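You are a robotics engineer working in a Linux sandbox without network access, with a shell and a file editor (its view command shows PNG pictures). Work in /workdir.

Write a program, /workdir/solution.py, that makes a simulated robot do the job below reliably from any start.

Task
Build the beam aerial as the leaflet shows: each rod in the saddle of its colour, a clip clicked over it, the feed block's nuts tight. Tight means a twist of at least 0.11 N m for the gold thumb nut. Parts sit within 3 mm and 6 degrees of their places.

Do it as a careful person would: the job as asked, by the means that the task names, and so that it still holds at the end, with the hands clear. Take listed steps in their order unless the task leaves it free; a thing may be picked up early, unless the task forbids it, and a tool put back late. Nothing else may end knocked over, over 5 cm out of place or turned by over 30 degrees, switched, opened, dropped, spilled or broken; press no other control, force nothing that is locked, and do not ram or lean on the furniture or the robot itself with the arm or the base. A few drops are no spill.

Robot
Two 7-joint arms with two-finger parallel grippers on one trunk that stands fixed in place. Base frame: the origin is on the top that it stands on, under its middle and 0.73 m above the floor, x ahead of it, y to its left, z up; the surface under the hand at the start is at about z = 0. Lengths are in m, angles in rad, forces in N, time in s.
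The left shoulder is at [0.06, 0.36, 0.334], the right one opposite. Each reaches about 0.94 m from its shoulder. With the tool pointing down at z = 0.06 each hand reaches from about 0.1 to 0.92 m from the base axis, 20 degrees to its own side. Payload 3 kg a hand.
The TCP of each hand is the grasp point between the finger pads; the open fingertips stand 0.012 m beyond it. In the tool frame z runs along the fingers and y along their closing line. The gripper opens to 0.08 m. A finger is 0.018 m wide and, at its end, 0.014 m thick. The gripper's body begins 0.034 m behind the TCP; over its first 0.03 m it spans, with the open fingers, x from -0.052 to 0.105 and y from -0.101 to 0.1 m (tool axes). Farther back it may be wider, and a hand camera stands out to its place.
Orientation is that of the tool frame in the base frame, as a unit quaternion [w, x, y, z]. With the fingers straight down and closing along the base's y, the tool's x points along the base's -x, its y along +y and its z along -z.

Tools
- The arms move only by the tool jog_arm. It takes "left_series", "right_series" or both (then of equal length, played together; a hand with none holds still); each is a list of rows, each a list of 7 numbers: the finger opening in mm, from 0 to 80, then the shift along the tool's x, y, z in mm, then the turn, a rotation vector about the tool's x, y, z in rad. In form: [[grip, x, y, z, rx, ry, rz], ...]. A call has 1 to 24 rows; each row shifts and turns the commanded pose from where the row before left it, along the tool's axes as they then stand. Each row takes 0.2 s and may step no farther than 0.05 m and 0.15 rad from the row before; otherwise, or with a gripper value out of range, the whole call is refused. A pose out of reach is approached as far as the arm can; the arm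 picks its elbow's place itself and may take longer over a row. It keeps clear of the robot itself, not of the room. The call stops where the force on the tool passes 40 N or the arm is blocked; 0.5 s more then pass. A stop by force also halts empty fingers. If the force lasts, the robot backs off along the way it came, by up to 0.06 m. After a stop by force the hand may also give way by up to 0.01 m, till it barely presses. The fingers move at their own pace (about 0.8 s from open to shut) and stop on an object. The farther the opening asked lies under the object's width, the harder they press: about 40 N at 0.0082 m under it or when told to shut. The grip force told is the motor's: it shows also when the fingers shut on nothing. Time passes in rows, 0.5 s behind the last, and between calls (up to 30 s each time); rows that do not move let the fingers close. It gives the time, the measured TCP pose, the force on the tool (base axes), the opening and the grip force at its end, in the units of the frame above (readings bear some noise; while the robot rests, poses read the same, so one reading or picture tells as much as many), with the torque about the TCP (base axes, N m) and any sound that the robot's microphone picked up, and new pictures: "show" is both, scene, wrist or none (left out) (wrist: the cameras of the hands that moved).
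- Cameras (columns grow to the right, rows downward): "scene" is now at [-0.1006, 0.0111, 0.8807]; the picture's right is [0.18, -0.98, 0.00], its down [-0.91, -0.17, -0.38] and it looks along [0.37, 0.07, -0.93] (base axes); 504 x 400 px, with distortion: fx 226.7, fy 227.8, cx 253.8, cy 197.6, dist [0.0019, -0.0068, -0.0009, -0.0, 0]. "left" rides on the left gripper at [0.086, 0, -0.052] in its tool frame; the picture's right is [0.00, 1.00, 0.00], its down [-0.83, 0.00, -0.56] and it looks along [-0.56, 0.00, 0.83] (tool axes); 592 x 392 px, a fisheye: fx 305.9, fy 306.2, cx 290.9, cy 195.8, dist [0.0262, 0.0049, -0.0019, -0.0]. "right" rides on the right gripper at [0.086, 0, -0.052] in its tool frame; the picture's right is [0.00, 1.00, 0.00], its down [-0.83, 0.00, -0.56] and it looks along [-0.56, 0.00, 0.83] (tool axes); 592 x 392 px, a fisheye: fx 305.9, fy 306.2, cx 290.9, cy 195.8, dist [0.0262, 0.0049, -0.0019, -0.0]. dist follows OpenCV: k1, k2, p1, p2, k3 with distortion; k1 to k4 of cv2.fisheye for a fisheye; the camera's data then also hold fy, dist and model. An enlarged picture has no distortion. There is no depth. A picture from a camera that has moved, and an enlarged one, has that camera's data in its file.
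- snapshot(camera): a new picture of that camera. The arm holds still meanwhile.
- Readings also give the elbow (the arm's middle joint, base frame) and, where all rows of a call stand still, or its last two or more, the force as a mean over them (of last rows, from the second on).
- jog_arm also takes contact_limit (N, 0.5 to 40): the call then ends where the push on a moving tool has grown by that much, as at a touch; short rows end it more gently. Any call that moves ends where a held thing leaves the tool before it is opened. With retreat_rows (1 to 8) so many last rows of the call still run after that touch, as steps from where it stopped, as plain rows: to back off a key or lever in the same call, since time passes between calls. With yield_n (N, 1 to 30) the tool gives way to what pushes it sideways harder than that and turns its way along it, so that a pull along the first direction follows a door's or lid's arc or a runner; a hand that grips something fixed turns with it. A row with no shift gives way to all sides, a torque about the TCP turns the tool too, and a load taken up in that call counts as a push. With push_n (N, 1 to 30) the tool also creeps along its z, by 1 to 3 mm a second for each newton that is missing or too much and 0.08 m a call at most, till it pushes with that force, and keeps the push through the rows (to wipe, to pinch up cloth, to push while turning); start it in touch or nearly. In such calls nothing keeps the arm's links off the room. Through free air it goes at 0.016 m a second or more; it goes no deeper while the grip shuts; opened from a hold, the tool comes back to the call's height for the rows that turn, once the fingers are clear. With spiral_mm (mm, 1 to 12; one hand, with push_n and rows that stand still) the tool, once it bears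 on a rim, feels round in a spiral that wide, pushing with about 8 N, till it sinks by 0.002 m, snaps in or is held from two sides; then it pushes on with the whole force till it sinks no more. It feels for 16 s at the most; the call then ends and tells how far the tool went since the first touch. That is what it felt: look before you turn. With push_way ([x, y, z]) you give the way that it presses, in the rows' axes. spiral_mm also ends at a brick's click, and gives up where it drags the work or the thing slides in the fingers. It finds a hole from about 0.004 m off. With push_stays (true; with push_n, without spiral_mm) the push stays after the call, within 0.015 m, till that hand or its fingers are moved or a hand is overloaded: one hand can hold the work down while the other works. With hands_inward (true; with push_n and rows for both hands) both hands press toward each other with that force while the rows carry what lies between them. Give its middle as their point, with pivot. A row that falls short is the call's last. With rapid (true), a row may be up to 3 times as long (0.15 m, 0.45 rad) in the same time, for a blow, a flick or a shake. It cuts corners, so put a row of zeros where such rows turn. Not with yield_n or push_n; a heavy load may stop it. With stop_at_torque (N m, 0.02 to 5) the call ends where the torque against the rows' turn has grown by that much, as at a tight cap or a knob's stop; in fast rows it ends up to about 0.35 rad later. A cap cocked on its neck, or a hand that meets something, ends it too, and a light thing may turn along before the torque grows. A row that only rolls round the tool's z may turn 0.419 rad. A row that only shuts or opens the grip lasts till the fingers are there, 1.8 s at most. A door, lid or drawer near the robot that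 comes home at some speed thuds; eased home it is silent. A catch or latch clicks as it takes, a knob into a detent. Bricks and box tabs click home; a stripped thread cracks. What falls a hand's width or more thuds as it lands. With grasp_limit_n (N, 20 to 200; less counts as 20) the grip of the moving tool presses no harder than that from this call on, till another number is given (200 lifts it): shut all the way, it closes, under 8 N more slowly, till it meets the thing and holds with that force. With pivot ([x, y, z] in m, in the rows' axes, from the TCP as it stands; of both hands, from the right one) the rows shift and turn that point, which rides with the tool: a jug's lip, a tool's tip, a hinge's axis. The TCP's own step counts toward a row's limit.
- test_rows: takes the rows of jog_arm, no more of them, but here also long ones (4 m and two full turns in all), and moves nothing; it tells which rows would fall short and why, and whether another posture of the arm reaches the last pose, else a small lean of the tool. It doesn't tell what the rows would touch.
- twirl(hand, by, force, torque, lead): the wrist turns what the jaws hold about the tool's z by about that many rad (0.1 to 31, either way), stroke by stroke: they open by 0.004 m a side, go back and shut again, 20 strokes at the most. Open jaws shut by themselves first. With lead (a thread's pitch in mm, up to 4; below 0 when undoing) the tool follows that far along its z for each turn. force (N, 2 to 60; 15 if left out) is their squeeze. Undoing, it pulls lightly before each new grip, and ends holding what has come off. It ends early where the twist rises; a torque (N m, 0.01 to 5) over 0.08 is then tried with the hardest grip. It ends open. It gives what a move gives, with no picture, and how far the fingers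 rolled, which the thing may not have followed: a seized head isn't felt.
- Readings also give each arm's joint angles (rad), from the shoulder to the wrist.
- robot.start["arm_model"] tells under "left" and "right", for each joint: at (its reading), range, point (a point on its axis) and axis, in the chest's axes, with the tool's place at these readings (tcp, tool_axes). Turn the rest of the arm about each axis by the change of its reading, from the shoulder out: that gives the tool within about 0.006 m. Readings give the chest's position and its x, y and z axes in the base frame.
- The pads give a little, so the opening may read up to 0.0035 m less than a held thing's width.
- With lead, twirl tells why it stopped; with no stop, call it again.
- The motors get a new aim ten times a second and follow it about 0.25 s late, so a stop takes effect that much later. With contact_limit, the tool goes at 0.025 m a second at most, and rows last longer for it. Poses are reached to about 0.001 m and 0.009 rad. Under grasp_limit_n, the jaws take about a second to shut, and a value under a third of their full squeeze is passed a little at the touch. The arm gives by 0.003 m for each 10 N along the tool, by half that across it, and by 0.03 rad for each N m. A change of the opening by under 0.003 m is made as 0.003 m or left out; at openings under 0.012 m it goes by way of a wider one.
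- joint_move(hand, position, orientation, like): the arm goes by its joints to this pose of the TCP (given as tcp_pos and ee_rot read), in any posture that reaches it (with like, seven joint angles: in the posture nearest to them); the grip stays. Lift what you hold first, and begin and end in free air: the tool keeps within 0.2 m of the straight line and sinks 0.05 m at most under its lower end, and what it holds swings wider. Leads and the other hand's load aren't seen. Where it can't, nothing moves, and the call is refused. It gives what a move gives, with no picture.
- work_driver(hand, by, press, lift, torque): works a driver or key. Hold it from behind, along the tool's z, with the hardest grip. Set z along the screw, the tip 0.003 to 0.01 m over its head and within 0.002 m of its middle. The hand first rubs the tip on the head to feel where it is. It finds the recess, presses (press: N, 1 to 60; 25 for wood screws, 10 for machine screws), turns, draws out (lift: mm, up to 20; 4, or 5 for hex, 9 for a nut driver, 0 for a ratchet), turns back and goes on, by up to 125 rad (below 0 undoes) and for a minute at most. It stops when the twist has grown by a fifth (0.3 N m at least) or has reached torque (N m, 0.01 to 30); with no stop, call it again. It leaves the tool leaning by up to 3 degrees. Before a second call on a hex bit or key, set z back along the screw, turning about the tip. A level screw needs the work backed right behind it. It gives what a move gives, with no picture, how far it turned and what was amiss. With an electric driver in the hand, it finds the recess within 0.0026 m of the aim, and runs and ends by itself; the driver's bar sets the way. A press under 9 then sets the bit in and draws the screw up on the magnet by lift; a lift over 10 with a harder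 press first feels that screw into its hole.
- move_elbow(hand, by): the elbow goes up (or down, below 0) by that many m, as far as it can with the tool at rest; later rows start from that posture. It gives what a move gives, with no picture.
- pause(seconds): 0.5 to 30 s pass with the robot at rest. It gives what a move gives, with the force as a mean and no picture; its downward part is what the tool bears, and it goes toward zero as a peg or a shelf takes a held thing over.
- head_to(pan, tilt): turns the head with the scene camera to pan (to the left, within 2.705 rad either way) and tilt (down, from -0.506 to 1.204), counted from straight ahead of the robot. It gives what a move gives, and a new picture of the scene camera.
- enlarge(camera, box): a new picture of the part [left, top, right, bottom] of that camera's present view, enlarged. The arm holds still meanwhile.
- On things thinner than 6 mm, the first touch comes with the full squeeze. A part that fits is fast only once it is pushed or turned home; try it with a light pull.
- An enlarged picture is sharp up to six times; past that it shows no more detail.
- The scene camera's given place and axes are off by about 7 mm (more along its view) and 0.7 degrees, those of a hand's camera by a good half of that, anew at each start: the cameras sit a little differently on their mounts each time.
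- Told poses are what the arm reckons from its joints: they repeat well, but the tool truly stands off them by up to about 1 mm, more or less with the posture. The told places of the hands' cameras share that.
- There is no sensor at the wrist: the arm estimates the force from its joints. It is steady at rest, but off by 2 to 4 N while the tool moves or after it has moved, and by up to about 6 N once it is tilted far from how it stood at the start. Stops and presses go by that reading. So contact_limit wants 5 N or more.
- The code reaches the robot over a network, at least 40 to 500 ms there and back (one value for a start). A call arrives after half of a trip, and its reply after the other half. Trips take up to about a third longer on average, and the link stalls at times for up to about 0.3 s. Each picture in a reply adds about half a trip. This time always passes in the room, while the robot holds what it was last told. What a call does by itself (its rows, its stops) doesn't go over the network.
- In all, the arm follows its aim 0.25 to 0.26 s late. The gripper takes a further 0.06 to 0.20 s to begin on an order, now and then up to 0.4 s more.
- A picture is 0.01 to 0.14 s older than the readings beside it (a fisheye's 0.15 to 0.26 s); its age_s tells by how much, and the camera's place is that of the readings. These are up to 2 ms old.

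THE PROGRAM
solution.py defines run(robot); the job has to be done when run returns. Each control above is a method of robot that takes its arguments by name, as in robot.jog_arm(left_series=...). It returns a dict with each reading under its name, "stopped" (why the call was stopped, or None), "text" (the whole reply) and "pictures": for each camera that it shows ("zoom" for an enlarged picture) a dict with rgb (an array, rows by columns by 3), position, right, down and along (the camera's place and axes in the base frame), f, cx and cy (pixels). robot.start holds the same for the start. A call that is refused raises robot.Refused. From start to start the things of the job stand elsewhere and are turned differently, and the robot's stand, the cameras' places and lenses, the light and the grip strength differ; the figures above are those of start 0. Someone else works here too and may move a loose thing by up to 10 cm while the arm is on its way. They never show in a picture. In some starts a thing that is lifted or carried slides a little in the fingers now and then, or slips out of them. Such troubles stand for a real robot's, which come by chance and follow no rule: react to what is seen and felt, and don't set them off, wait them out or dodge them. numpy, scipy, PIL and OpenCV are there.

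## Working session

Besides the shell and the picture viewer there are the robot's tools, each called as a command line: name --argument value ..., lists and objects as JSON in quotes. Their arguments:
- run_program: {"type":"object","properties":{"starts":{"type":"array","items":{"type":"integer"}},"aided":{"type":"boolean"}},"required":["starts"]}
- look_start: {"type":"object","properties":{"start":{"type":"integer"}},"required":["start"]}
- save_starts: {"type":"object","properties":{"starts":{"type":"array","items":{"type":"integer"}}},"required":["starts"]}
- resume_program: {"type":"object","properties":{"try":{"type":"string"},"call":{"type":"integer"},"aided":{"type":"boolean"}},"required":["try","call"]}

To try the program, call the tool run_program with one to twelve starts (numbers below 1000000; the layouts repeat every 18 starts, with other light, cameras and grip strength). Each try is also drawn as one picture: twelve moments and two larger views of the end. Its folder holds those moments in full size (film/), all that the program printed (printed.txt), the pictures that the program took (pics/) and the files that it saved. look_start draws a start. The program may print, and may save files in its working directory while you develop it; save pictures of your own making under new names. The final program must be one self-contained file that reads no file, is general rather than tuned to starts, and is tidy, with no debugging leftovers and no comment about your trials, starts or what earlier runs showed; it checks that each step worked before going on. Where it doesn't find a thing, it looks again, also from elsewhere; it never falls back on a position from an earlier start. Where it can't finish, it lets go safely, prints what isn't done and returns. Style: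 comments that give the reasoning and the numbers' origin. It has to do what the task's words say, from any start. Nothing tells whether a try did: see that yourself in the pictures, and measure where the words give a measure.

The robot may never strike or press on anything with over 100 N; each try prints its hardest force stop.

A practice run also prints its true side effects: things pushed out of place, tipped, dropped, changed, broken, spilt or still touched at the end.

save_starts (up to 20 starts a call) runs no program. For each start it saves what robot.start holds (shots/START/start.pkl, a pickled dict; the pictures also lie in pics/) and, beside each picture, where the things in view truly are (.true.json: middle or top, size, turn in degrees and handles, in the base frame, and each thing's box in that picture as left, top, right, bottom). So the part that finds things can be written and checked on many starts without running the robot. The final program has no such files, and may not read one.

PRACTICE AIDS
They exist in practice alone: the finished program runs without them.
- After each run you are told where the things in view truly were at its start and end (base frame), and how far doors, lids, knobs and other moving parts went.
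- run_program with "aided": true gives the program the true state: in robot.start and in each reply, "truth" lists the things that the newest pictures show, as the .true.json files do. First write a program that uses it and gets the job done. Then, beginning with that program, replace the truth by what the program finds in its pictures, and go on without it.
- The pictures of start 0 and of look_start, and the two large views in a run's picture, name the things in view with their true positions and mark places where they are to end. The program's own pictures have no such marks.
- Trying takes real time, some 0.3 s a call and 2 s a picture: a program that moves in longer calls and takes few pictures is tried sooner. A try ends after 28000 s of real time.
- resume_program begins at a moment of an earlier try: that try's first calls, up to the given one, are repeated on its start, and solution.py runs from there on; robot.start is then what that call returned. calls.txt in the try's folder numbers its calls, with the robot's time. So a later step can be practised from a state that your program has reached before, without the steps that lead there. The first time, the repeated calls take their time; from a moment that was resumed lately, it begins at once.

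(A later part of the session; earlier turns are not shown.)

```bash
cd /workdir; cat src/a_head.py src/b_shapes.py
```

```text
import itertools

import cv2
import numpy as np
from scipy.optimize import least_squares
from scipy.spatial import ConvexHull, cKDTree
from scipy.spatial.transform import Rotation

MM = 1e-3
DEG = np.pi / 180
HANDS = ("left", "right")
UP = np.array([0.0, 0.0, 1.0])


# ----------------------------------------------------------------------------------------
# Poses are 4 x 4 matrices in the base frame.
# ----------------------------------------------------------------------------------------

def pose(at=(0, 0, 0), turn=(0, 0, 0)):
    """A pose from a place and a rotation vector or matrix."""
    T = np.eye(4)
    T[:3, :3] = turn if np.shape(turn) == (3, 3) else cv2.Rodrigues(np.array(turn, float))[0]
    T[:3, 3] = at
    return T


def shift(x=0.0, y=0.0, z=0.0):
    return pose((x, y, z))


def turn(x=0.0, y=0.0, z=0.0):
    return pose(turn=(x, y, z))


def downward(at, yaw):
    """The tool pointing down with its fingers closing along that bearing."""
    return pose(at, (0, 0, yaw - np.pi / 2)) @ turn(y=np.pi)


def about(point, spin):
    """The turn by a rotation vector about a point."""
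    return pose(point, spin) @ pose(-point)


def bearing(v):
    return np.arctan2(v[1], v[0])


def inverse(T):
    return pose(-T[:3, :3].T @ T[:3, 3], T[:3, :3].T)


def carry(T, points):
    return np.asarray(points) @ T[:3, :3].T + T[:3, 3]


def rotvec(T):
    return Rotation.from_matrix(T[..., :3, :3]).as_rotvec()


def norm(v):
    return np.linalg.norm(v, axis=-1)


def unit(v):
    return v / np.maximum(norm(v), 1e-12)[..., None]


def apart(A, B):
    """The distance and the angle between two poses."""
    return norm(A[:3, 3] - B[:3, 3]), norm(rotvec(inverse(A) @ B))


def ramp(x, zero, one):
    return np.clip((x - zero) / (one - zero), 0, 1)


# ----------------------------------------------------------------------------------------
# Shapes: unions of convex solids. Sizes are in mm, measured in enlarged pictures.
# ----------------------------------------------------------------------------------------

class Solid:
    """The convex hull of some corners (mm), grown by the radius of its rounded edges."""

    def __init__(self, corners, stuff, radius=0.0):
        self.corners = np.array(corners, float) * MM
        self.stuff, self.radius = stuff, radius * MM
        hull = ConvexHull(self.corners)
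        self.planes = np.unique(hull.equations.round(7), axis=0)
        self.planes[:, 3] -= self.radius
        edges = []
        for face, neighbours in enumerate(hull.neighbors):
            for corner, other in enumerate(neighbours):
                n1, n2 = hull.equations[face, :3], hull.equations[other, :3]
                if other > face and n1 @ n2 < 0.9999:
                    a, b = self.corners[np.delete(hull.simplices[face], corner)]
                    count = max(1, round(norm(b - a) / (1.5 * MM)))
                    for t in (np.arange(count) + 0.5) / count:
                        edges.append([a + t * (b - a), unit(b - a), n1, n2])
        # Points along the edges, each with the edge's direction and its two faces' normals.
        self.points, self.along, self.n1, self.n2 = np.array(edges).transpose(1, 0, 2)
        self.middle = self.corners.mean(0)
        self.reach = norm(self.corners - self.middle).max() + self.radius
        self.hull = self.corners + 0.9 * self.radius * np.sign(self.corners - self.middle)

    def hides(self, eye, points):
        """Which points this solid hides from the eye. Its skin, where its own edges lie,
        doesn't count."""
        offsets = self.planes[:, 3] + 0.1 * MM + 0.45 * self.radius
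        at_eye, at_point = self.planes[:, :3] @ eye + offsets, points @ self.planes[:, :3].T + offsets
        with np.errstate(divide="ignore", invalid="ignore"):
            t = at_eye / (at_eye - at_point)
        enter = np.where((at_eye > 0) & (at_point <= 0), t, 0).max(1)
        leave = np.where((at_eye <= 0) & (at_point > 0), t, 1).min(1)
        return (enter < leave) & ~((at_eye > 0) & (at_point > 0)).any(1)

    def gap(self, points):
        """The points' distance from the solid: exact beside a face, a little less at a corner."""
        return (points @ self.planes[:, :3].T + self.planes[:, 3]).max(-1)


def box(x, y, z, stuff, radius=0.0):
    """Each span is (from, to), or a width about zero."""
    spans = [sorted(s) if np.ndim(s) else (-s / 2, s / 2) for s in (x, y, z)]
    return Solid(list(itertools.product(*[(a + radius, b - radius) for a, b in spans])),
                 stuff, radius)


def lathe(rings, stuff, axis=2, at=(0, 0, 0), sides=20):
    """A round solid through rings of (place along the axis, diameter)."""
    angles = np.arange(sides) * 2 * np.pi / sides
    corners = [np.roll([d / 2 * np.cos(a), d / 2 * np.sin(a), h], axis - 2) + at
               for h, d in rings for a in angles]
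    return Solid(corners, stuff)


def cylinder(span, diameter, stuff, **more):
    return lathe([(span[0], diameter), (span[1], diameter)], stuff, **more)


COLOURS = ("red", "orange", "yellow", "green", "blue", "purple")
ROD_LENGTH = dict(zip(COLOURS, (174, 153, 150, 147, 144, 140)))

# Each part has its origin in its middle and, once it is built in, x along the boom and z up.


def rod_shape(colour):
    end = ROD_LENGTH[colour] / 2
    solids = [box(14, 22, 14, colour, 1.0)]
    for s in (-1, 1):
        solids += [cylinder((s * 11, s * (end - 14)), 6, "pale", axis=1, sides=12),
                   cylinder((s * (end - 14), s * end), 7, colour, axis=1, sides=12)]
    return solids


def block_shape():
    outline = [(sx * (29 + 4 * np.cos(a)), sy * (9 + 4 * np.sin(a)), z) for sx in (-1, 1)
               for sy in (-1, 1) for a in np.linspace(0, np.pi / 2, 5) for z in (-6, 6)]
    return [Solid(outline, "black", 1.0)] + [
        solid for s in (-1, 1) for solid in (
            cylinder((s * 14, s * 82), 6, "orange", axis=1, sides=12),
            cylinder((-7.05, 7.05), 5.6, "hole", at=(s * 22, 0, 0), sides=12))]


def nut_shape():
    return [cylinder((-3.5, 6.5), 17.5, "gold"), cylinder((-6.5, -3.5), 11, "gold"),
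            cylinder((-6.55, 6.55), 5.4, "hole", sides=12)]


def clip_shape():
    leg = [(10.45, 6.1), (13.6, 6.1), (13.6, -10.3), (11.5, -10.3), (10.45, -9.3)]
    return [box(27.1, 15.9, (6.1, 10.35), "pale", 0.9)] + [
        Solid([(s * x, y, z) for x, z in leg for y in (-7.95, 7.95)], "pale") for s in (-1, 1)]


SHAPES = {colour: rod_shape(colour) for colour in COLOURS}
SHAPES.update(block=block_shape(), nut=nut_shape(), clip=clip_shape())

# The boom's origin is on the table under the yellow saddle; x runs towards purple.
SADDLE_X = dict(zip(COLOURS, (-227.8, -67, 0, 67, 134, 201)))
SEAT_X = -147.4
STUD_X = (SEAT_X - 22, SEAT_X + 22)
STAND_X = (-196, 167.5)
DECK = 52  # height of the saddles' floors and of the feed block's seat
WALL = 58  # height of the saddles' walls and guide posts
STUD_TOP = 77.5


def saddle_shape(colour):
    x = SADDLE_X[colour]
    solids = [box((x - 16, x + 16), 29, (38, DECK), colour, 1.5)]
    for s in (-1, 1):
        solids += [box((x + s * 8.7, x + s * 10), 28.2, (DECK, WALL), colour),
                   box((x - 7.4, x + 7.4), (s * 12.7, s * 14.1), (DECK, WALL), colour)]
        solids += [box((x + s * 10, x + s * 15), (t * 10, t * 13.1), (DECK, WALL), colour)
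                   for t in (-1, 1)]
    return solids


def boom_shape():
    solids = [box((-254, 228), 20.2, (30, 50), "pale", 0.8),
              box((-257.5, -254), 21.6, (29.2, 50.8), "black", 0.8),
              box((228, 231.5), 21.6, (29.2, 50.8), "black", 0.8),
              box((SEAT_X - 35, SEAT_X + 35), 30, (38, DECK), "black", 1.5),
              cylinder((15, 24), 6, "gold", axis=1, at=(SEAT_X, 0, 45), sides=12)]
    solids += [lathe([(DECK, 4.8), (STUD_TOP - 3, 4.8), (STUD_TOP, 1.4)], "gold", at=(x, 0, 0),
                     sides=12) for x in STUD_X]
    for x, s in itertools.product(STAND_X, (-1, 1)):
        solids += [box((x - 10, x + 10), (s * 10, s * 16), (0, 47), "black", 1.0),
                   box((x - 7.5, x + 7.5), (s * 16, s * 32), (0, 4), "black", 1.0)]
    return solids + [solid for colour in COLOURS for solid in saddle_shape(colour)]


SHAPES["boom"] = boom_shape()

# The leaflet's origin is the middle of its foot, with y towards the wall. The sheet leans back
# by 30 degrees on a prop that ends 193 mm behind.
SHAPES["leaflet"] = [Solid([(x, y + t, z) for x in (-210, 210) for y, z in ((0, 2), (150, 263))
                            for t in (0, 1.5)], "pale")]
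LEAFLET_ROOM = Solid([(x, y, z) for x in (-210, 210)
                      for y, z in ((-2, 0), (150, 265), (193, 265), (193, 0))], "pale")


def skin(solids):
    """Points on a shape's surface, about 4 mm apart, its corners among them."""
    solids = [solid for solid in solids if solid.stuff != "hole"]
    points = [solid.hull for solid in solids]
    for solid in solids:
        for a, b, c in solid.hull[ConvexHull(solid.hull).simplices]:
            count = int(max(norm(b - a), norm(c - a)) / (2 * MM)) + 2
            s, t = np.array(np.nonzero(np.tri(count)[::-1]))[..., None] / (count - 1)
            points.append(a + s * (b - a) + t * (c - a))
    points = np.vstack(points)
    return points[np.unique(np.floor(points / (4 * MM)), axis=0, return_index=True)[1]]


SKINS = {kind: skin(solids) for kind, solids in SHAPES.items()}
CORNERS = {kind: np.vstack([solid.hull for solid in solids]) for kind, solids in SHAPES.items()}


def resting(kind, T):
    """T, raised or lowered till the part touches the bench."""
    return shift(z=-carry(T, CORNERS[kind])[:, 2].min()) @ T


class Seat:
    """The place of one part in the aerial: its middle at x and z (mm) on the boom."""

    def __init__(self, name, kind, x, z, needs=None):
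        self.name, self.kind, self.needs = name, kind, needs
        self.pose = shift(x * MM, 0, z * MM)


def leaflet_steps():
    """The seats in the leaflet's order: feed block, nuts, rods, clips."""
    block = Seat("feed block", "block", SEAT_X, 59)
    nuts = [Seat(f"thumb nut {k + 1}", "nut", x, 72.5, block) for k, x in enumerate(STUD_X)]
    rods = [Seat(f"{colour} rod", colour, SADDLE_X[colour], 61) for colour in COLOURS]
    clips = [Seat(f"clip on the {rod.name}", "clip", SADDLE_X[rod.kind], 62.3, rod) for rod in rods]
    return [block, *nuts, *rods, *clips]


SEATS = leaflet_steps()
```

```bash
cd /workdir; cat src/c_view.py src/d_fit.py src/e_match.py
```

```text
# ----------------------------------------------------------------------------------------
# Pictures, and fitting a shape's edges to them.
# ----------------------------------------------------------------------------------------

class View:
    """A picture with its camera; fix is the pose of the true camera in the told one."""

    def __init__(self, picture, fix=None):
        self.picture = picture
        axes = np.column_stack([picture[k] for k in ("right", "down", "along")])
        self.told = pose(picture["position"], Rotation.from_matrix(axes).as_matrix())
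        self.camera = self.told if fix is None else self.told @ fix
        self.f = np.array([picture["f"], picture.get("fy", picture["f"])])
        self.centre = np.array([picture["cx"], picture["cy"]])
        self.rgb = np.asarray(picture["rgb"])
        self.size = np.array(self.rgb.shape[1::-1])
        self.smooth = None

    @property
    def eye(self):
        return self.camera[:3, 3]

    def project(self, points):
        local = (points - self.eye) @ self.camera[:3, :3]
        model, k = self.picture.get("model"), self.picture.get("dist")
        if model == "fisheye":
            r = np.maximum(norm(local[..., :2]), 1e-9)
            a = np.minimum(np.arctan2(r, local[..., 2]), 1.5)
            flat = local[..., :2] * (a * np.polyval([*k[::-1], 1], a * a) / r)[..., None]
        else:
            flat = local[..., :2] / np.maximum(local[..., 2:], 1e-4)
            if model:  # The tangential terms move a point by under a pixel and are left out.
                r2 = np.minimum((flat ** 2).sum(-1, keepdims=True), 3)
                flat = flat * np.polyval([k[4], k[1], k[0], 1], r2)
        return flat * self.f + self.centre

    def shows(self, pixels, margin=2):
        return ((pixels >= margin) & (pixels <= self.size - 1 - margin)).all(-1)

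    def scale(self, point):
        """Pixels to the metre at that point."""
        across = unit(np.cross(point - self.eye, self.camera[:3, 1]))
        return norm(self.project(point + MM * across) - self.project(point)) / MM

    def profile(self, pixels):
        """Colours at the pixels, as lightness and two colour differences of like weight."""
        if self.smooth is None:
            mix = np.array([[0.3, 0.5, 0.2], [1.0, -1.0, 0.0], [-0.4, -0.4, 0.8]], np.float32)
            self.smooth = cv2.GaussianBlur(np.log(self.rgb.astype(np.float32) + 25) @ mix.T,
                                           (0, 0), 0.8)
        return cv2.remap(self.smooth, pixels.astype(np.float32), None, cv2.INTER_LINEAR,
                         borderMode=cv2.BORDER_REPLICATE)


def hidden(eye, points, things):
    """Which points the things, pairs of (solids, pose), hide from the eye."""
    out = np.zeros(len(points), bool)
    rays = unit(points - eye)
    for solids, T in things:
        middles = carry(T, [solid.middle for solid in solids]) - eye
        off_ray = (middles ** 2).sum(1)[:, None] - (middles @ rays.T) ** 2
        near = off_ray < np.array([solid.reach for solid in solids])[:, None] ** 2
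        for k in np.nonzero(near.any(1))[0]:
            own = (np.vstack([eye, points[near[k]]]) - T[:3, 3]) @ T[:3, :3]
            out[near[k]] |= solids[k].hides(own[0], own[1:])
    return out


def edges_from(eye, solids, T, blockers=()):
    """Points on the shape's edges that are in sight from the eye, the edges' directions, the way
    out across them (all in the shape's frame), and which are on an outline, not a crease."""
    own_eye, found = carry(inverse(T), eye), []
    for solid in solids:
        sight = unit(own_eye - solid.points)
        front1, front2 = (sight * solid.n1).sum(1) > 0, (sight * solid.n2).sum(1) > 0
        outline = front1 != front2
        keep = outline | (front1 & front2 & ((solid.n1 * solid.n2).sum(1) < 0.8))
        keep &= np.abs((solid.along * sight).sum(1)) < 0.95
        found.append(np.column_stack([solid.points, solid.along, sight, solid.n1 + solid.n2, outline,
                                      np.full(len(keep), solid.radius)])[keep])
    points, along, sight, out, outline, radius = np.hsplit(np.vstack(found), [3, 6, 9, 12, 13])
    side = unit(np.cross(along, sight))
    side *= np.sign((side * out).sum(1, keepdims=True))
    points = points + radius * np.where(outline, side, unit(out))
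    keep = ~hidden(eye, carry(T, points), [(solids, T), *blockers])
    return points[keep], along[keep], side[keep], outline[keep, 0] > 0


def edges_seen(view, solids, T, blockers=()):
    """The points on edges that the view shows, the edges' normals in the picture, and which are
    on an outline."""
    found = edges_from(view.eye, solids, T, blockers)
    shown = view.shows(view.project(carry(T, found[0])), 4)
    points, along, side, outline = (column[shown] for column in found)
    pixels = view.project(carry(T, points))
    tangent = unit(view.project(carry(T, points + 0.2 * MM * along)) - pixels)
    normals = tangent[:, ::-1] * [1, -1]
    outward = view.project(carry(T, points + 0.2 * MM * side)) - pixels
    normals *= np.where((normals * outward).sum(1) < 0, -1, 1)[:, None]
    return points, normals, outline

EDGE = 0.07  # Grain changes the log colour by about 0.02, a true edge by 0.1 or more.


def nudged(T, axes, step):
    """T after a shift and a turn about its own origin, both along the given axes."""
    return pose(T[:3, 3] + axes @ step[:3], turn(*(axes @ step[3:]))[:3, :3] @ T[:3, :3])


class Edges:
    """Where a picture has edges near those of a shape. Offsets are in pixels along the normals."""

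    def __init__(self, view, solids, T, axes, spread, blockers, most=600):
        self.view = view
        found = edges_seen(view, solids, T, blockers)
        chosen = np.random.default_rng(0).permutation(len(found[0]))[:most]
        self.points, self.normals, self.outline = (a[chosen] for a in found)
        self.weights = np.where(self.outline, 1.0, 0.6)
        if len(self.points) < 12:
            return
        self.pixels = view.project(carry(T, self.points))
        self.slopes = np.column_stack([self.offsets(nudged(T, axes, 1e-3 * step)) * 1e3
                                       for step in np.diag(spread)])
        self.fine = max(0.9, 0.15 * MM * view.scale(carry(T, self.points.mean(0))))
        self.reach = int(min(110, np.abs(self.slopes).sum(1).max() + 4 * self.fine))
        steps = np.arange(-self.reach - 2, self.reach + 3)
        line = self.pixels[:, None] + steps[:, None] * self.normals[:, None]
        aside = 1.3 * self.normals[:, None, ::-1] * [1, -1]
        left, middle, right = (view.profile(line + k * aside) for k in (-1, 0, 1))
        colours = (left + middle + right) / 3
        # An edge that crosses the line at a slant changes the colour sideways too: take that off.
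        change = norm(colours[:, 2:] - colours[:, :-2]) - 0.6 * norm(right - left)[:, 1:-1]
        before, here, after = change[:, :-2], change[:, 1:-1], change[:, 2:]
        peak = (here >= before) & (here > after) & (here > 0)
        self.strength = np.where(peak, here ** 2 / (here ** 2 + EDGE ** 2), 0).astype(np.float32)
        self.sharp = np.where(peak, here, 0)
        self.places = steps[2:-2] + np.where(
            peak, 0.5 * (after - before) / np.maximum(2 * here - before - after, 1e-6), 0)

    def offsets(self, T):
        return ((self.view.project(carry(T, self.points)) - self.pixels) * self.normals).sum(1)

    def search(self):
        """The step, in units of the spread, that puts most edges on edges: a cloud of guesses
        is narrowed round the best, while the edges are blurred less and less."""
        rng = np.random.default_rng(0)
        free = norm(self.slopes.T) > 0
        typical = np.sqrt((self.slopes ** 2).sum(1).mean())
        guesses = rng.uniform(-1, 1, (4000, 6)) * free
        rows = np.arange(len(self.points))
        for size in (0.1, 0.06, 0.035, 0.02, 0.01):
            width = max(self.fine, size * typical)
            spill = np.exp(-0.5 * (np.arange(-int(3 * width), int(3 * width) + 1) / width) ** 2)
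            table = np.minimum(cv2.filter2D(self.strength, -1, spill[None],
                                            borderType=cv2.BORDER_CONSTANT), 1)
            columns = np.clip(np.rint(guesses @ self.slopes.T) + self.reach, 0, 2 * self.reach)
            scores = table[rows, columns.astype(int)] @ self.weights / self.weights.sum()
            best = guesses[np.argsort(0.01 * (guesses ** 2).sum(1) - scores)[:60]]
            guesses = np.vstack([best, np.repeat(best, 25, 0)
                                 + rng.normal(0, 1.5 * size, (1500, 6)) * free]).clip(-1.1, 1.1)
        return best[0]

    def match(self, offsets, width):
        """For each point the picture's edge that is strongest and nearest, and its worth."""
        near = np.exp(-0.5 * ((self.places - offsets[:, None]) / width) ** 2)
        rows, columns = np.arange(len(near)), (np.sqrt(self.sharp) * near).argmax(1)
        return self.places[rows, columns], self.strength[rows, columns] * near[rows, columns]


def fit(view, solids, T, spread, axes=np.eye(3), blockers=()):
    """Moves a shape from T onto its edges in the picture, by up to spread (three shifts and
    three turns along the axes). Gives the pose and the share of its outline that was found."""
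    spread = np.array(spread, float)
    edges = Edges(view, solids, T, axes, spread, blockers)
    if len(edges.points) < 12:
        return T, 0.0
    start, step = T, edges.search()
    # The search was linear in the step, so take the edges anew where it ended.
    edges = Edges(view, solids, nudged(start, axes, step * spread), axes, spread, blockers)
    if len(edges.points) < 12:
        return T, 0.0
    for width in edges.fine * np.array([3, 2.5, 2, 2, 1.5, 1.5, 1.5]):
        offsets = edges.offsets(nudged(start, axes, step * spread))
        places, worth = edges.match(offsets, width)
        # Points on one edge err together, so all of them count as about 20 measurements.
        weighted = edges.slopes.T * worth * edges.weights * 20 / len(worth) / edges.fine ** 2
        step = step + np.linalg.solve(weighted @ edges.slopes + 4 * np.eye(6),
                                      weighted @ (places - offsets) - 4 * step)
    T = nudged(start, axes, step * spread)
    worth = edges.match(edges.offsets(T), 2 * edges.fine)[1]
    return T, float(worth[edges.outline].mean()) if edges.outline.any() else 0.0


def calibrate(views, poses, blockers, boom=None):
    """The true camera's pose in the told one, and the boom's pose if that isn't given, from one
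    camera's views of the boom and the boom's pose as fitted in each of them alone."""
    tiny = np.full(6, 1e-4)
    seen = [Edges(v, SHAPES["boom"], T, np.eye(3), tiny, b)
            for v, T, b in zip(views, poses, blockers)]
    matches = [e.match(np.zeros(len(e.points)), 2 * e.fine) for e in seen]
    # How far off things may be: the camera on its mount (a hand's camera about half as much as
    # the head's), the boom (it stands level on the bench), and the arm in each view.
    if boom is None:
        sigma = [[4 * MM] * 3, [0.35 * DEG] * 3, [10 * MM, 10 * MM, 0.4 * MM], [0.02 * DEG] * 2, [3 * DEG]]
        boom = pose(poses[0][:3, 3] * [1, 1, 0], (0, 0, bearing(poses[0][:3, 0])))
    else:
        sigma = [[5 * MM, 5 * MM, 9 * MM], [0.5 * DEG] * 3, [0.2 * MM] * 3, [0.02 * DEG] * 3]
    sigma = np.concatenate(sigma + [[0.25 * MM] * 3, [0.03 * DEG] * 3] * len(views))

    def unpack(x):
        x = (x * sigma).reshape(-1, 6)
        return pose(x[0, :3], x[0, 3:]), nudged(boom, np.eye(3), x[1]), x[2:]

    def misfit(x):
        fix, placed, slack = unpack(x)
        out = [x]
        for e, (places, worth), off in zip(seen, matches, slack):
            T = e.view.camera @ inverse(e.view.told @ fix @ pose(off[:3], off[3:])) @ placed
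            out.append((e.offsets(T) - places) / e.fine * np.sqrt(worth * 60 / len(worth)))
        return np.concatenate(out)

    return unpack(least_squares(misfit, np.zeros(len(sigma))).x)[:2]

# ----------------------------------------------------------------------------------------
# Finding shapes by their colours.
# ----------------------------------------------------------------------------------------

TABLE_RGB = np.array([140.0, 105.0, 75.0])  # the bench top in plain light


def table_colour(rgb):
    """The bench's colour in this picture: the densest cluster of colours near its brown."""
    logs = np.log(rgb[::6, ::6].reshape(-1, 3) + 5.0)
    mix = np.array([[1, -1, 0], [0, -1, 1], [0.05, 0.1, 0.05]])  # lightness counts little
    middle = np.log(TABLE_RGB + 5)
    for width in (0.12, 0.09, 0.06, 0.05, 0.04):
        weights = np.exp(-0.5 * (norm((logs - middle) @ mix.T) / width) ** 2) + 1e-12
        middle = weights @ logs / weights.sum()
    return np.exp(middle) - 5


def stuffs(rgb, table):
    """For each stuff a map, 0 to 1, of where the picture shows it. Scaling the bench to its
    plain colour takes out the camera's cast and exposure; the bench then has a hue of 28
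    degrees and a saturation of 0.46, or down to 0.25 in the sun."""
    scaled = cv2.GaussianBlur(rgb.astype(np.float32), (0, 0), 0.6) * (TABLE_RGB / table)
    hue, saturation, value = cv2.split(cv2.cvtColor(scaled.astype(np.float32), cv2.COLOR_RGB2HSV))
    value /= TABLE_RGB[0]

    def tint(middle, width, least):
        off = np.abs((hue - middle + 180) % 360 - 180)
        return (ramp(off, width + 4, width - 4) * ramp(saturation, least - 0.07, least + 0.07)
                * ramp(value, 0.12, 0.25))

    maps = {"red": tint(356, 16, 0.45), "orange": tint(27, 13, 0.66), "yellow": tint(52, 12, 0.45),
            "green": tint(115, 40, 0.3), "blue": tint(213, 20, 0.4), "purple": tint(282, 28, 0.33),
            "pale": ramp(saturation, 0.29, 0.17) * ramp(value, 0.45, 0.7),
            "black": ramp(saturation, 0.38, 0.26) * ramp(value, 0.85, 0.6)}
    maps["gold"] = np.maximum(maps["yellow"], tint(33, 12, 0.68))
    maps["table"] = tint(28, 14, 0.2) * ramp(saturation, 0.68, 0.58)
    return maps


def covered(view, things, grown, capsules=((), (), ())):
    """A map of the pixels that the things and capsules cover, each grown by that many metres."""
    pieces = []
    for solids, T in things:
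        for solid in solids:
            # Small solids by their corners; long ones are bent by the lens, so piece by piece.
            points = carry(T, solid.corners if solid.reach < 0.04 else solid.points[::5])
            along = points @ np.linalg.svd(points - points.mean(0), full_matrices=False)[2][0]
            pieces += [(points[(along >= start) & (along < start + 0.08)], grown + solid.radius)
                       for start in np.arange(along.min(), along.max(), 0.07)]
    ball = unit(np.array([p for p in itertools.product((-1, -0.4, 0.4, 1), repeat=3)]))
    for first, second, radius in zip(*capsules):
        centres = np.linspace(first, second, int(norm(second - first) / 0.06) + 2)
        pieces += [(np.vstack([a + radius * ball, b + radius * ball]), grown)
                   for a, b in zip(centres, centres[1:])]
    mask = np.zeros(view.rgb.shape[:2], np.uint8)
    for points, rim in pieces:
        points = points[unit(points - view.eye) @ view.camera[:3, 2] > 0.2]
        if len(points) > 2:
            hull = cv2.convexHull(view.project(points).clip(-4000, 5000).astype(np.int32))
            width = 2 * rim * view.f[0] / norm(points - view.eye).mean()
            cv2.fillConvexPoly(mask, hull, 1)
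            cv2.polylines(mask, [hull], True, 1, 1 + min(100, int(width)))
    return mask


def level_grid(centre, half, cell):
    steps = np.arange(-half, half + 1) * cell
    return np.stack(np.meshgrid(centre[0] + steps, centre[1] + steps, centre[2:]), -1)[:, :, 0]


def peaks(grid, share, least):
    """The places of a map's peaks, the highest first. Broad flat tops are left out: they are
    bigger things, such as the robot, the leaflet or the floor."""
    tops = (share > least) & (share >= cv2.dilate(share, np.ones((11, 11), np.uint8)))
    tops &= cv2.blur(share, (33, 33)) < 0.6 * share
    return grid[tops][np.argsort(-share[tops])]


class Patch:
    """A level square through a shape, on which it is tried in several poses and shifts."""

    def __init__(self, solids, poses, centre, slack, cell):
        self.poses, self.cell = [pose(centre) @ T for T in poses], cell
        self.centre = np.mean([T[:3, 3] for T in self.poses], 0)
        self.level = self.centre[2]
        # Seen at a slant, the shape covers up to half as much again.
        self.half = int(1.5 * max(norm(solid.middle) + solid.reach for solid in solids) / cell) + 6
        self.spare = int(slack / cell)
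        self.grid = level_grid(self.centre, self.half + self.spare, cell)
        steps = range(-self.spare, self.spare + 1, 1 + self.spare // 9)
        self.moves = np.array(list(itertools.product(steps, repeat=2)))

    def index(self, points):
        return ((points - self.centre)[:, :2] / self.cell + self.half).clip(0, 2 * self.half)

    @staticmethod
    def stride(points):
        return 1 + len(points) // 160

    def cells(self, indices):
        """For each shift, where some of these cells (column, row) lie in the flattened grid."""
        rows = np.array([1, len(self.grid)])
        return (indices[::self.stride(indices)] @ rows)[None] + ((self.moves + self.spare) @ rows)[:, None]

    def best(self, scores):
        table = np.array([scores(T) for T in self.poses])
        k, move = np.unravel_index(table.argmax(), table.shape)
        return float(table.max()), shift(*self.moves[move] * self.cell) @ self.poses[k]


class Survey:
    """A view's colour maps, less what known things hide, seen from above on level planes."""

    def __init__(self, view, table):
        self.view, self.blockers = view, []
        self.maps = {name: share.astype(np.float32) for name, share in stuffs(view.rgb, table).items()}
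        self.maps["seen"] = np.ones(view.rgb.shape[:2], np.float32)

    def hide(self, things, grown, *capsules):
        self.blockers += things
        mask = covered(self.view, things, grown, *capsules) > 0
        for share in self.maps.values():
            share[mask] = 0

    def at(self, name, points):
        pixels = self.view.project(points).astype(np.float32)
        return cv2.remap(self.maps[name], pixels, None, cv2.INTER_LINEAR)

    def slants(self, grid):
        """For a grid on a level plane, the picture's edges as complex numbers: up to 1 in size,
        at twice the angle of the edge's normal, so that dark to light counts as light to dark."""
        colours = self.view.profile(self.view.project(grid))
        down, right = np.gradient(colours, axis=(0, 1))
        change = 2 * (right + 1j * down)
        seen = cv2.erode(self.at("seen", grid), np.ones((3, 3), np.uint8))
        return seen * (change ** 2).sum(2) / ((np.abs(change) ** 2).sum(2) + EDGE ** 2)

    def plane(self, height, cell):
        eye = self.view.eye
        return level_grid([*eye[:2], height], int(min(0.9, 1.6 * (eye[2] - height)) / cell), cell)

    def blobs(self, name, height, size):
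        """Places on the plane at that height round which a fair share of a patch of that size
        shows the stuff."""
        grid = self.plane(height, size / 8)
        return peaks(grid, cv2.GaussianBlur(self.at(name, grid), (0, 0), 3), 0.15)

    def knots(self, height):
        """Places where edges of many directions meet, as at a part but not at a shadow's rim."""
        grid = self.plane(height, 1.5 * MM)
        slants = self.slants(grid)
        total, real, imaginary = (cv2.GaussianBlur(part.astype(np.float32), (0, 0), 5)
                                  for part in (np.abs(slants), slants.real, slants.imag))
        return peaks(grid, total - np.hypot(real, imaginary), 0.12)

    def onto(self, level, points):
        """Where the eye sees the points on the plane at that height."""
        rays = points - self.view.eye
        return self.view.eye + rays * ((level - self.view.eye[2]) / rays[:, 2:])

    def match(self, solids, poses, centre, slack, cell=MM):
        """Tries each pose, given about the centre, shifted level by up to slack. Gives the best
        with its score: 1 where each stuff fills its outline and ends there."""
        patch, rim = Patch(solids, poses, centre, slack, cell), 4
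        names = sorted({solid.stuff for solid in solids} & set(self.maps))
        maps = {name: self.at(name, patch.grid).ravel() for name in [*names, "seen"]}

        def share(name, mask):
            cells = patch.cells(np.argwhere(mask)[:, ::-1])
            seen = maps["seen"][cells].sum(1)
            return maps[name][cells].sum(1) / (seen + 1), seen / max(1, cells.shape[1])

        def scores(T):
            masks = {name: np.zeros((2 * patch.half + 1,) * 2, np.uint8) for name in names}
            for solid in solids:
                if solid.stuff in masks:
                    corners = patch.index(self.onto(patch.level, carry(T, solid.hull)))
                    outline = cv2.convexHull((8 * corners).astype(np.int32))
                    cv2.fillConvexPoly(masks[solid.stuff], outline, 1, shift=3)
            score = 0
            for name, mask in masks.items():
                ring = cv2.dilate(mask, np.ones((2 * rim + 1,) * 2, np.uint8)) - mask
                (inside, seen), (outside, _) = share(name, mask), share(name, ring)
                # What is mostly hidden can't vouch for much.
                score += (inside - outside) * ramp(seen, 0.1, 0.6) / len(masks)
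            return score

        return patch.best(scores)

    def trace(self, solids, poses, centre, slack):
        """As match, but scored by the edges alone. These last where the sun bleaches a colour
        or a face lies in deep shade."""
        patch = Patch(solids, poses, centre, slack, MM)
        slants, shown = self.slants(patch.grid).ravel(), self.at("seen", patch.grid).ravel()

        def scores(T):
            points, along = edges_from(self.view.eye, solids, T)[:2]
            here, ahead = (self.onto(patch.level, carry(T, points + k * MM * along)) for k in (0, 1))
            normals = np.exp(-2j * bearing((ahead - here).T))[::patch.stride(points)]
            cells = patch.cells(np.rint(patch.index(here)).astype(int))
            seen = shown[cells].mean(1)
            return -(slants[cells] * normals).real.mean(1) / (seen + 0.01) * ramp(seen, 0.1, 0.6)

        return patch.best(scores)

    def shares(self, solids, T, names):
        """For each of the stuffs, the share of the solids' picture that shows it."""
        inside = covered(self.view, [(solids, T)], 0) > 0
        return [self.maps[name][inside].sum() / (self.maps["seen"][inside].sum() + 1) for name in names]


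def find_boom(survey):
    """The boom's pose and a score, from the row of its six coloured saddles."""
    spots = np.array([[x * MM, 0, 0.05] for x in SADDLE_X.values()])
    best = 0.0, None
    for colour in ("green", "blue", "purple", "red"):
        for blob in survey.blobs(colour, 0.05, 0.03)[:6]:
            poses = np.array([pose(blob * [1, 1, 0], (0, 0, yaw)) @ shift(-SADDLE_X[colour] * MM)
                              for yaw in np.arange(0, 360, 1.5) * DEG])
            patch = np.array(list(itertools.product((-8, 0, 8), (-8, 0, 8), (0,)))) * MM
            score = np.mean([survey.at(name, np.einsum("nij,pj->npi", poses[:, :3, :3], spot + patch)
                                       + poses[:, None, :3, 3]).mean(1)
                             for name, spot in zip(COLOURS, spots)], 0)
            if score.max() > best[0]:
                best = score.max(), poses[score.argmax()]
    return best
```

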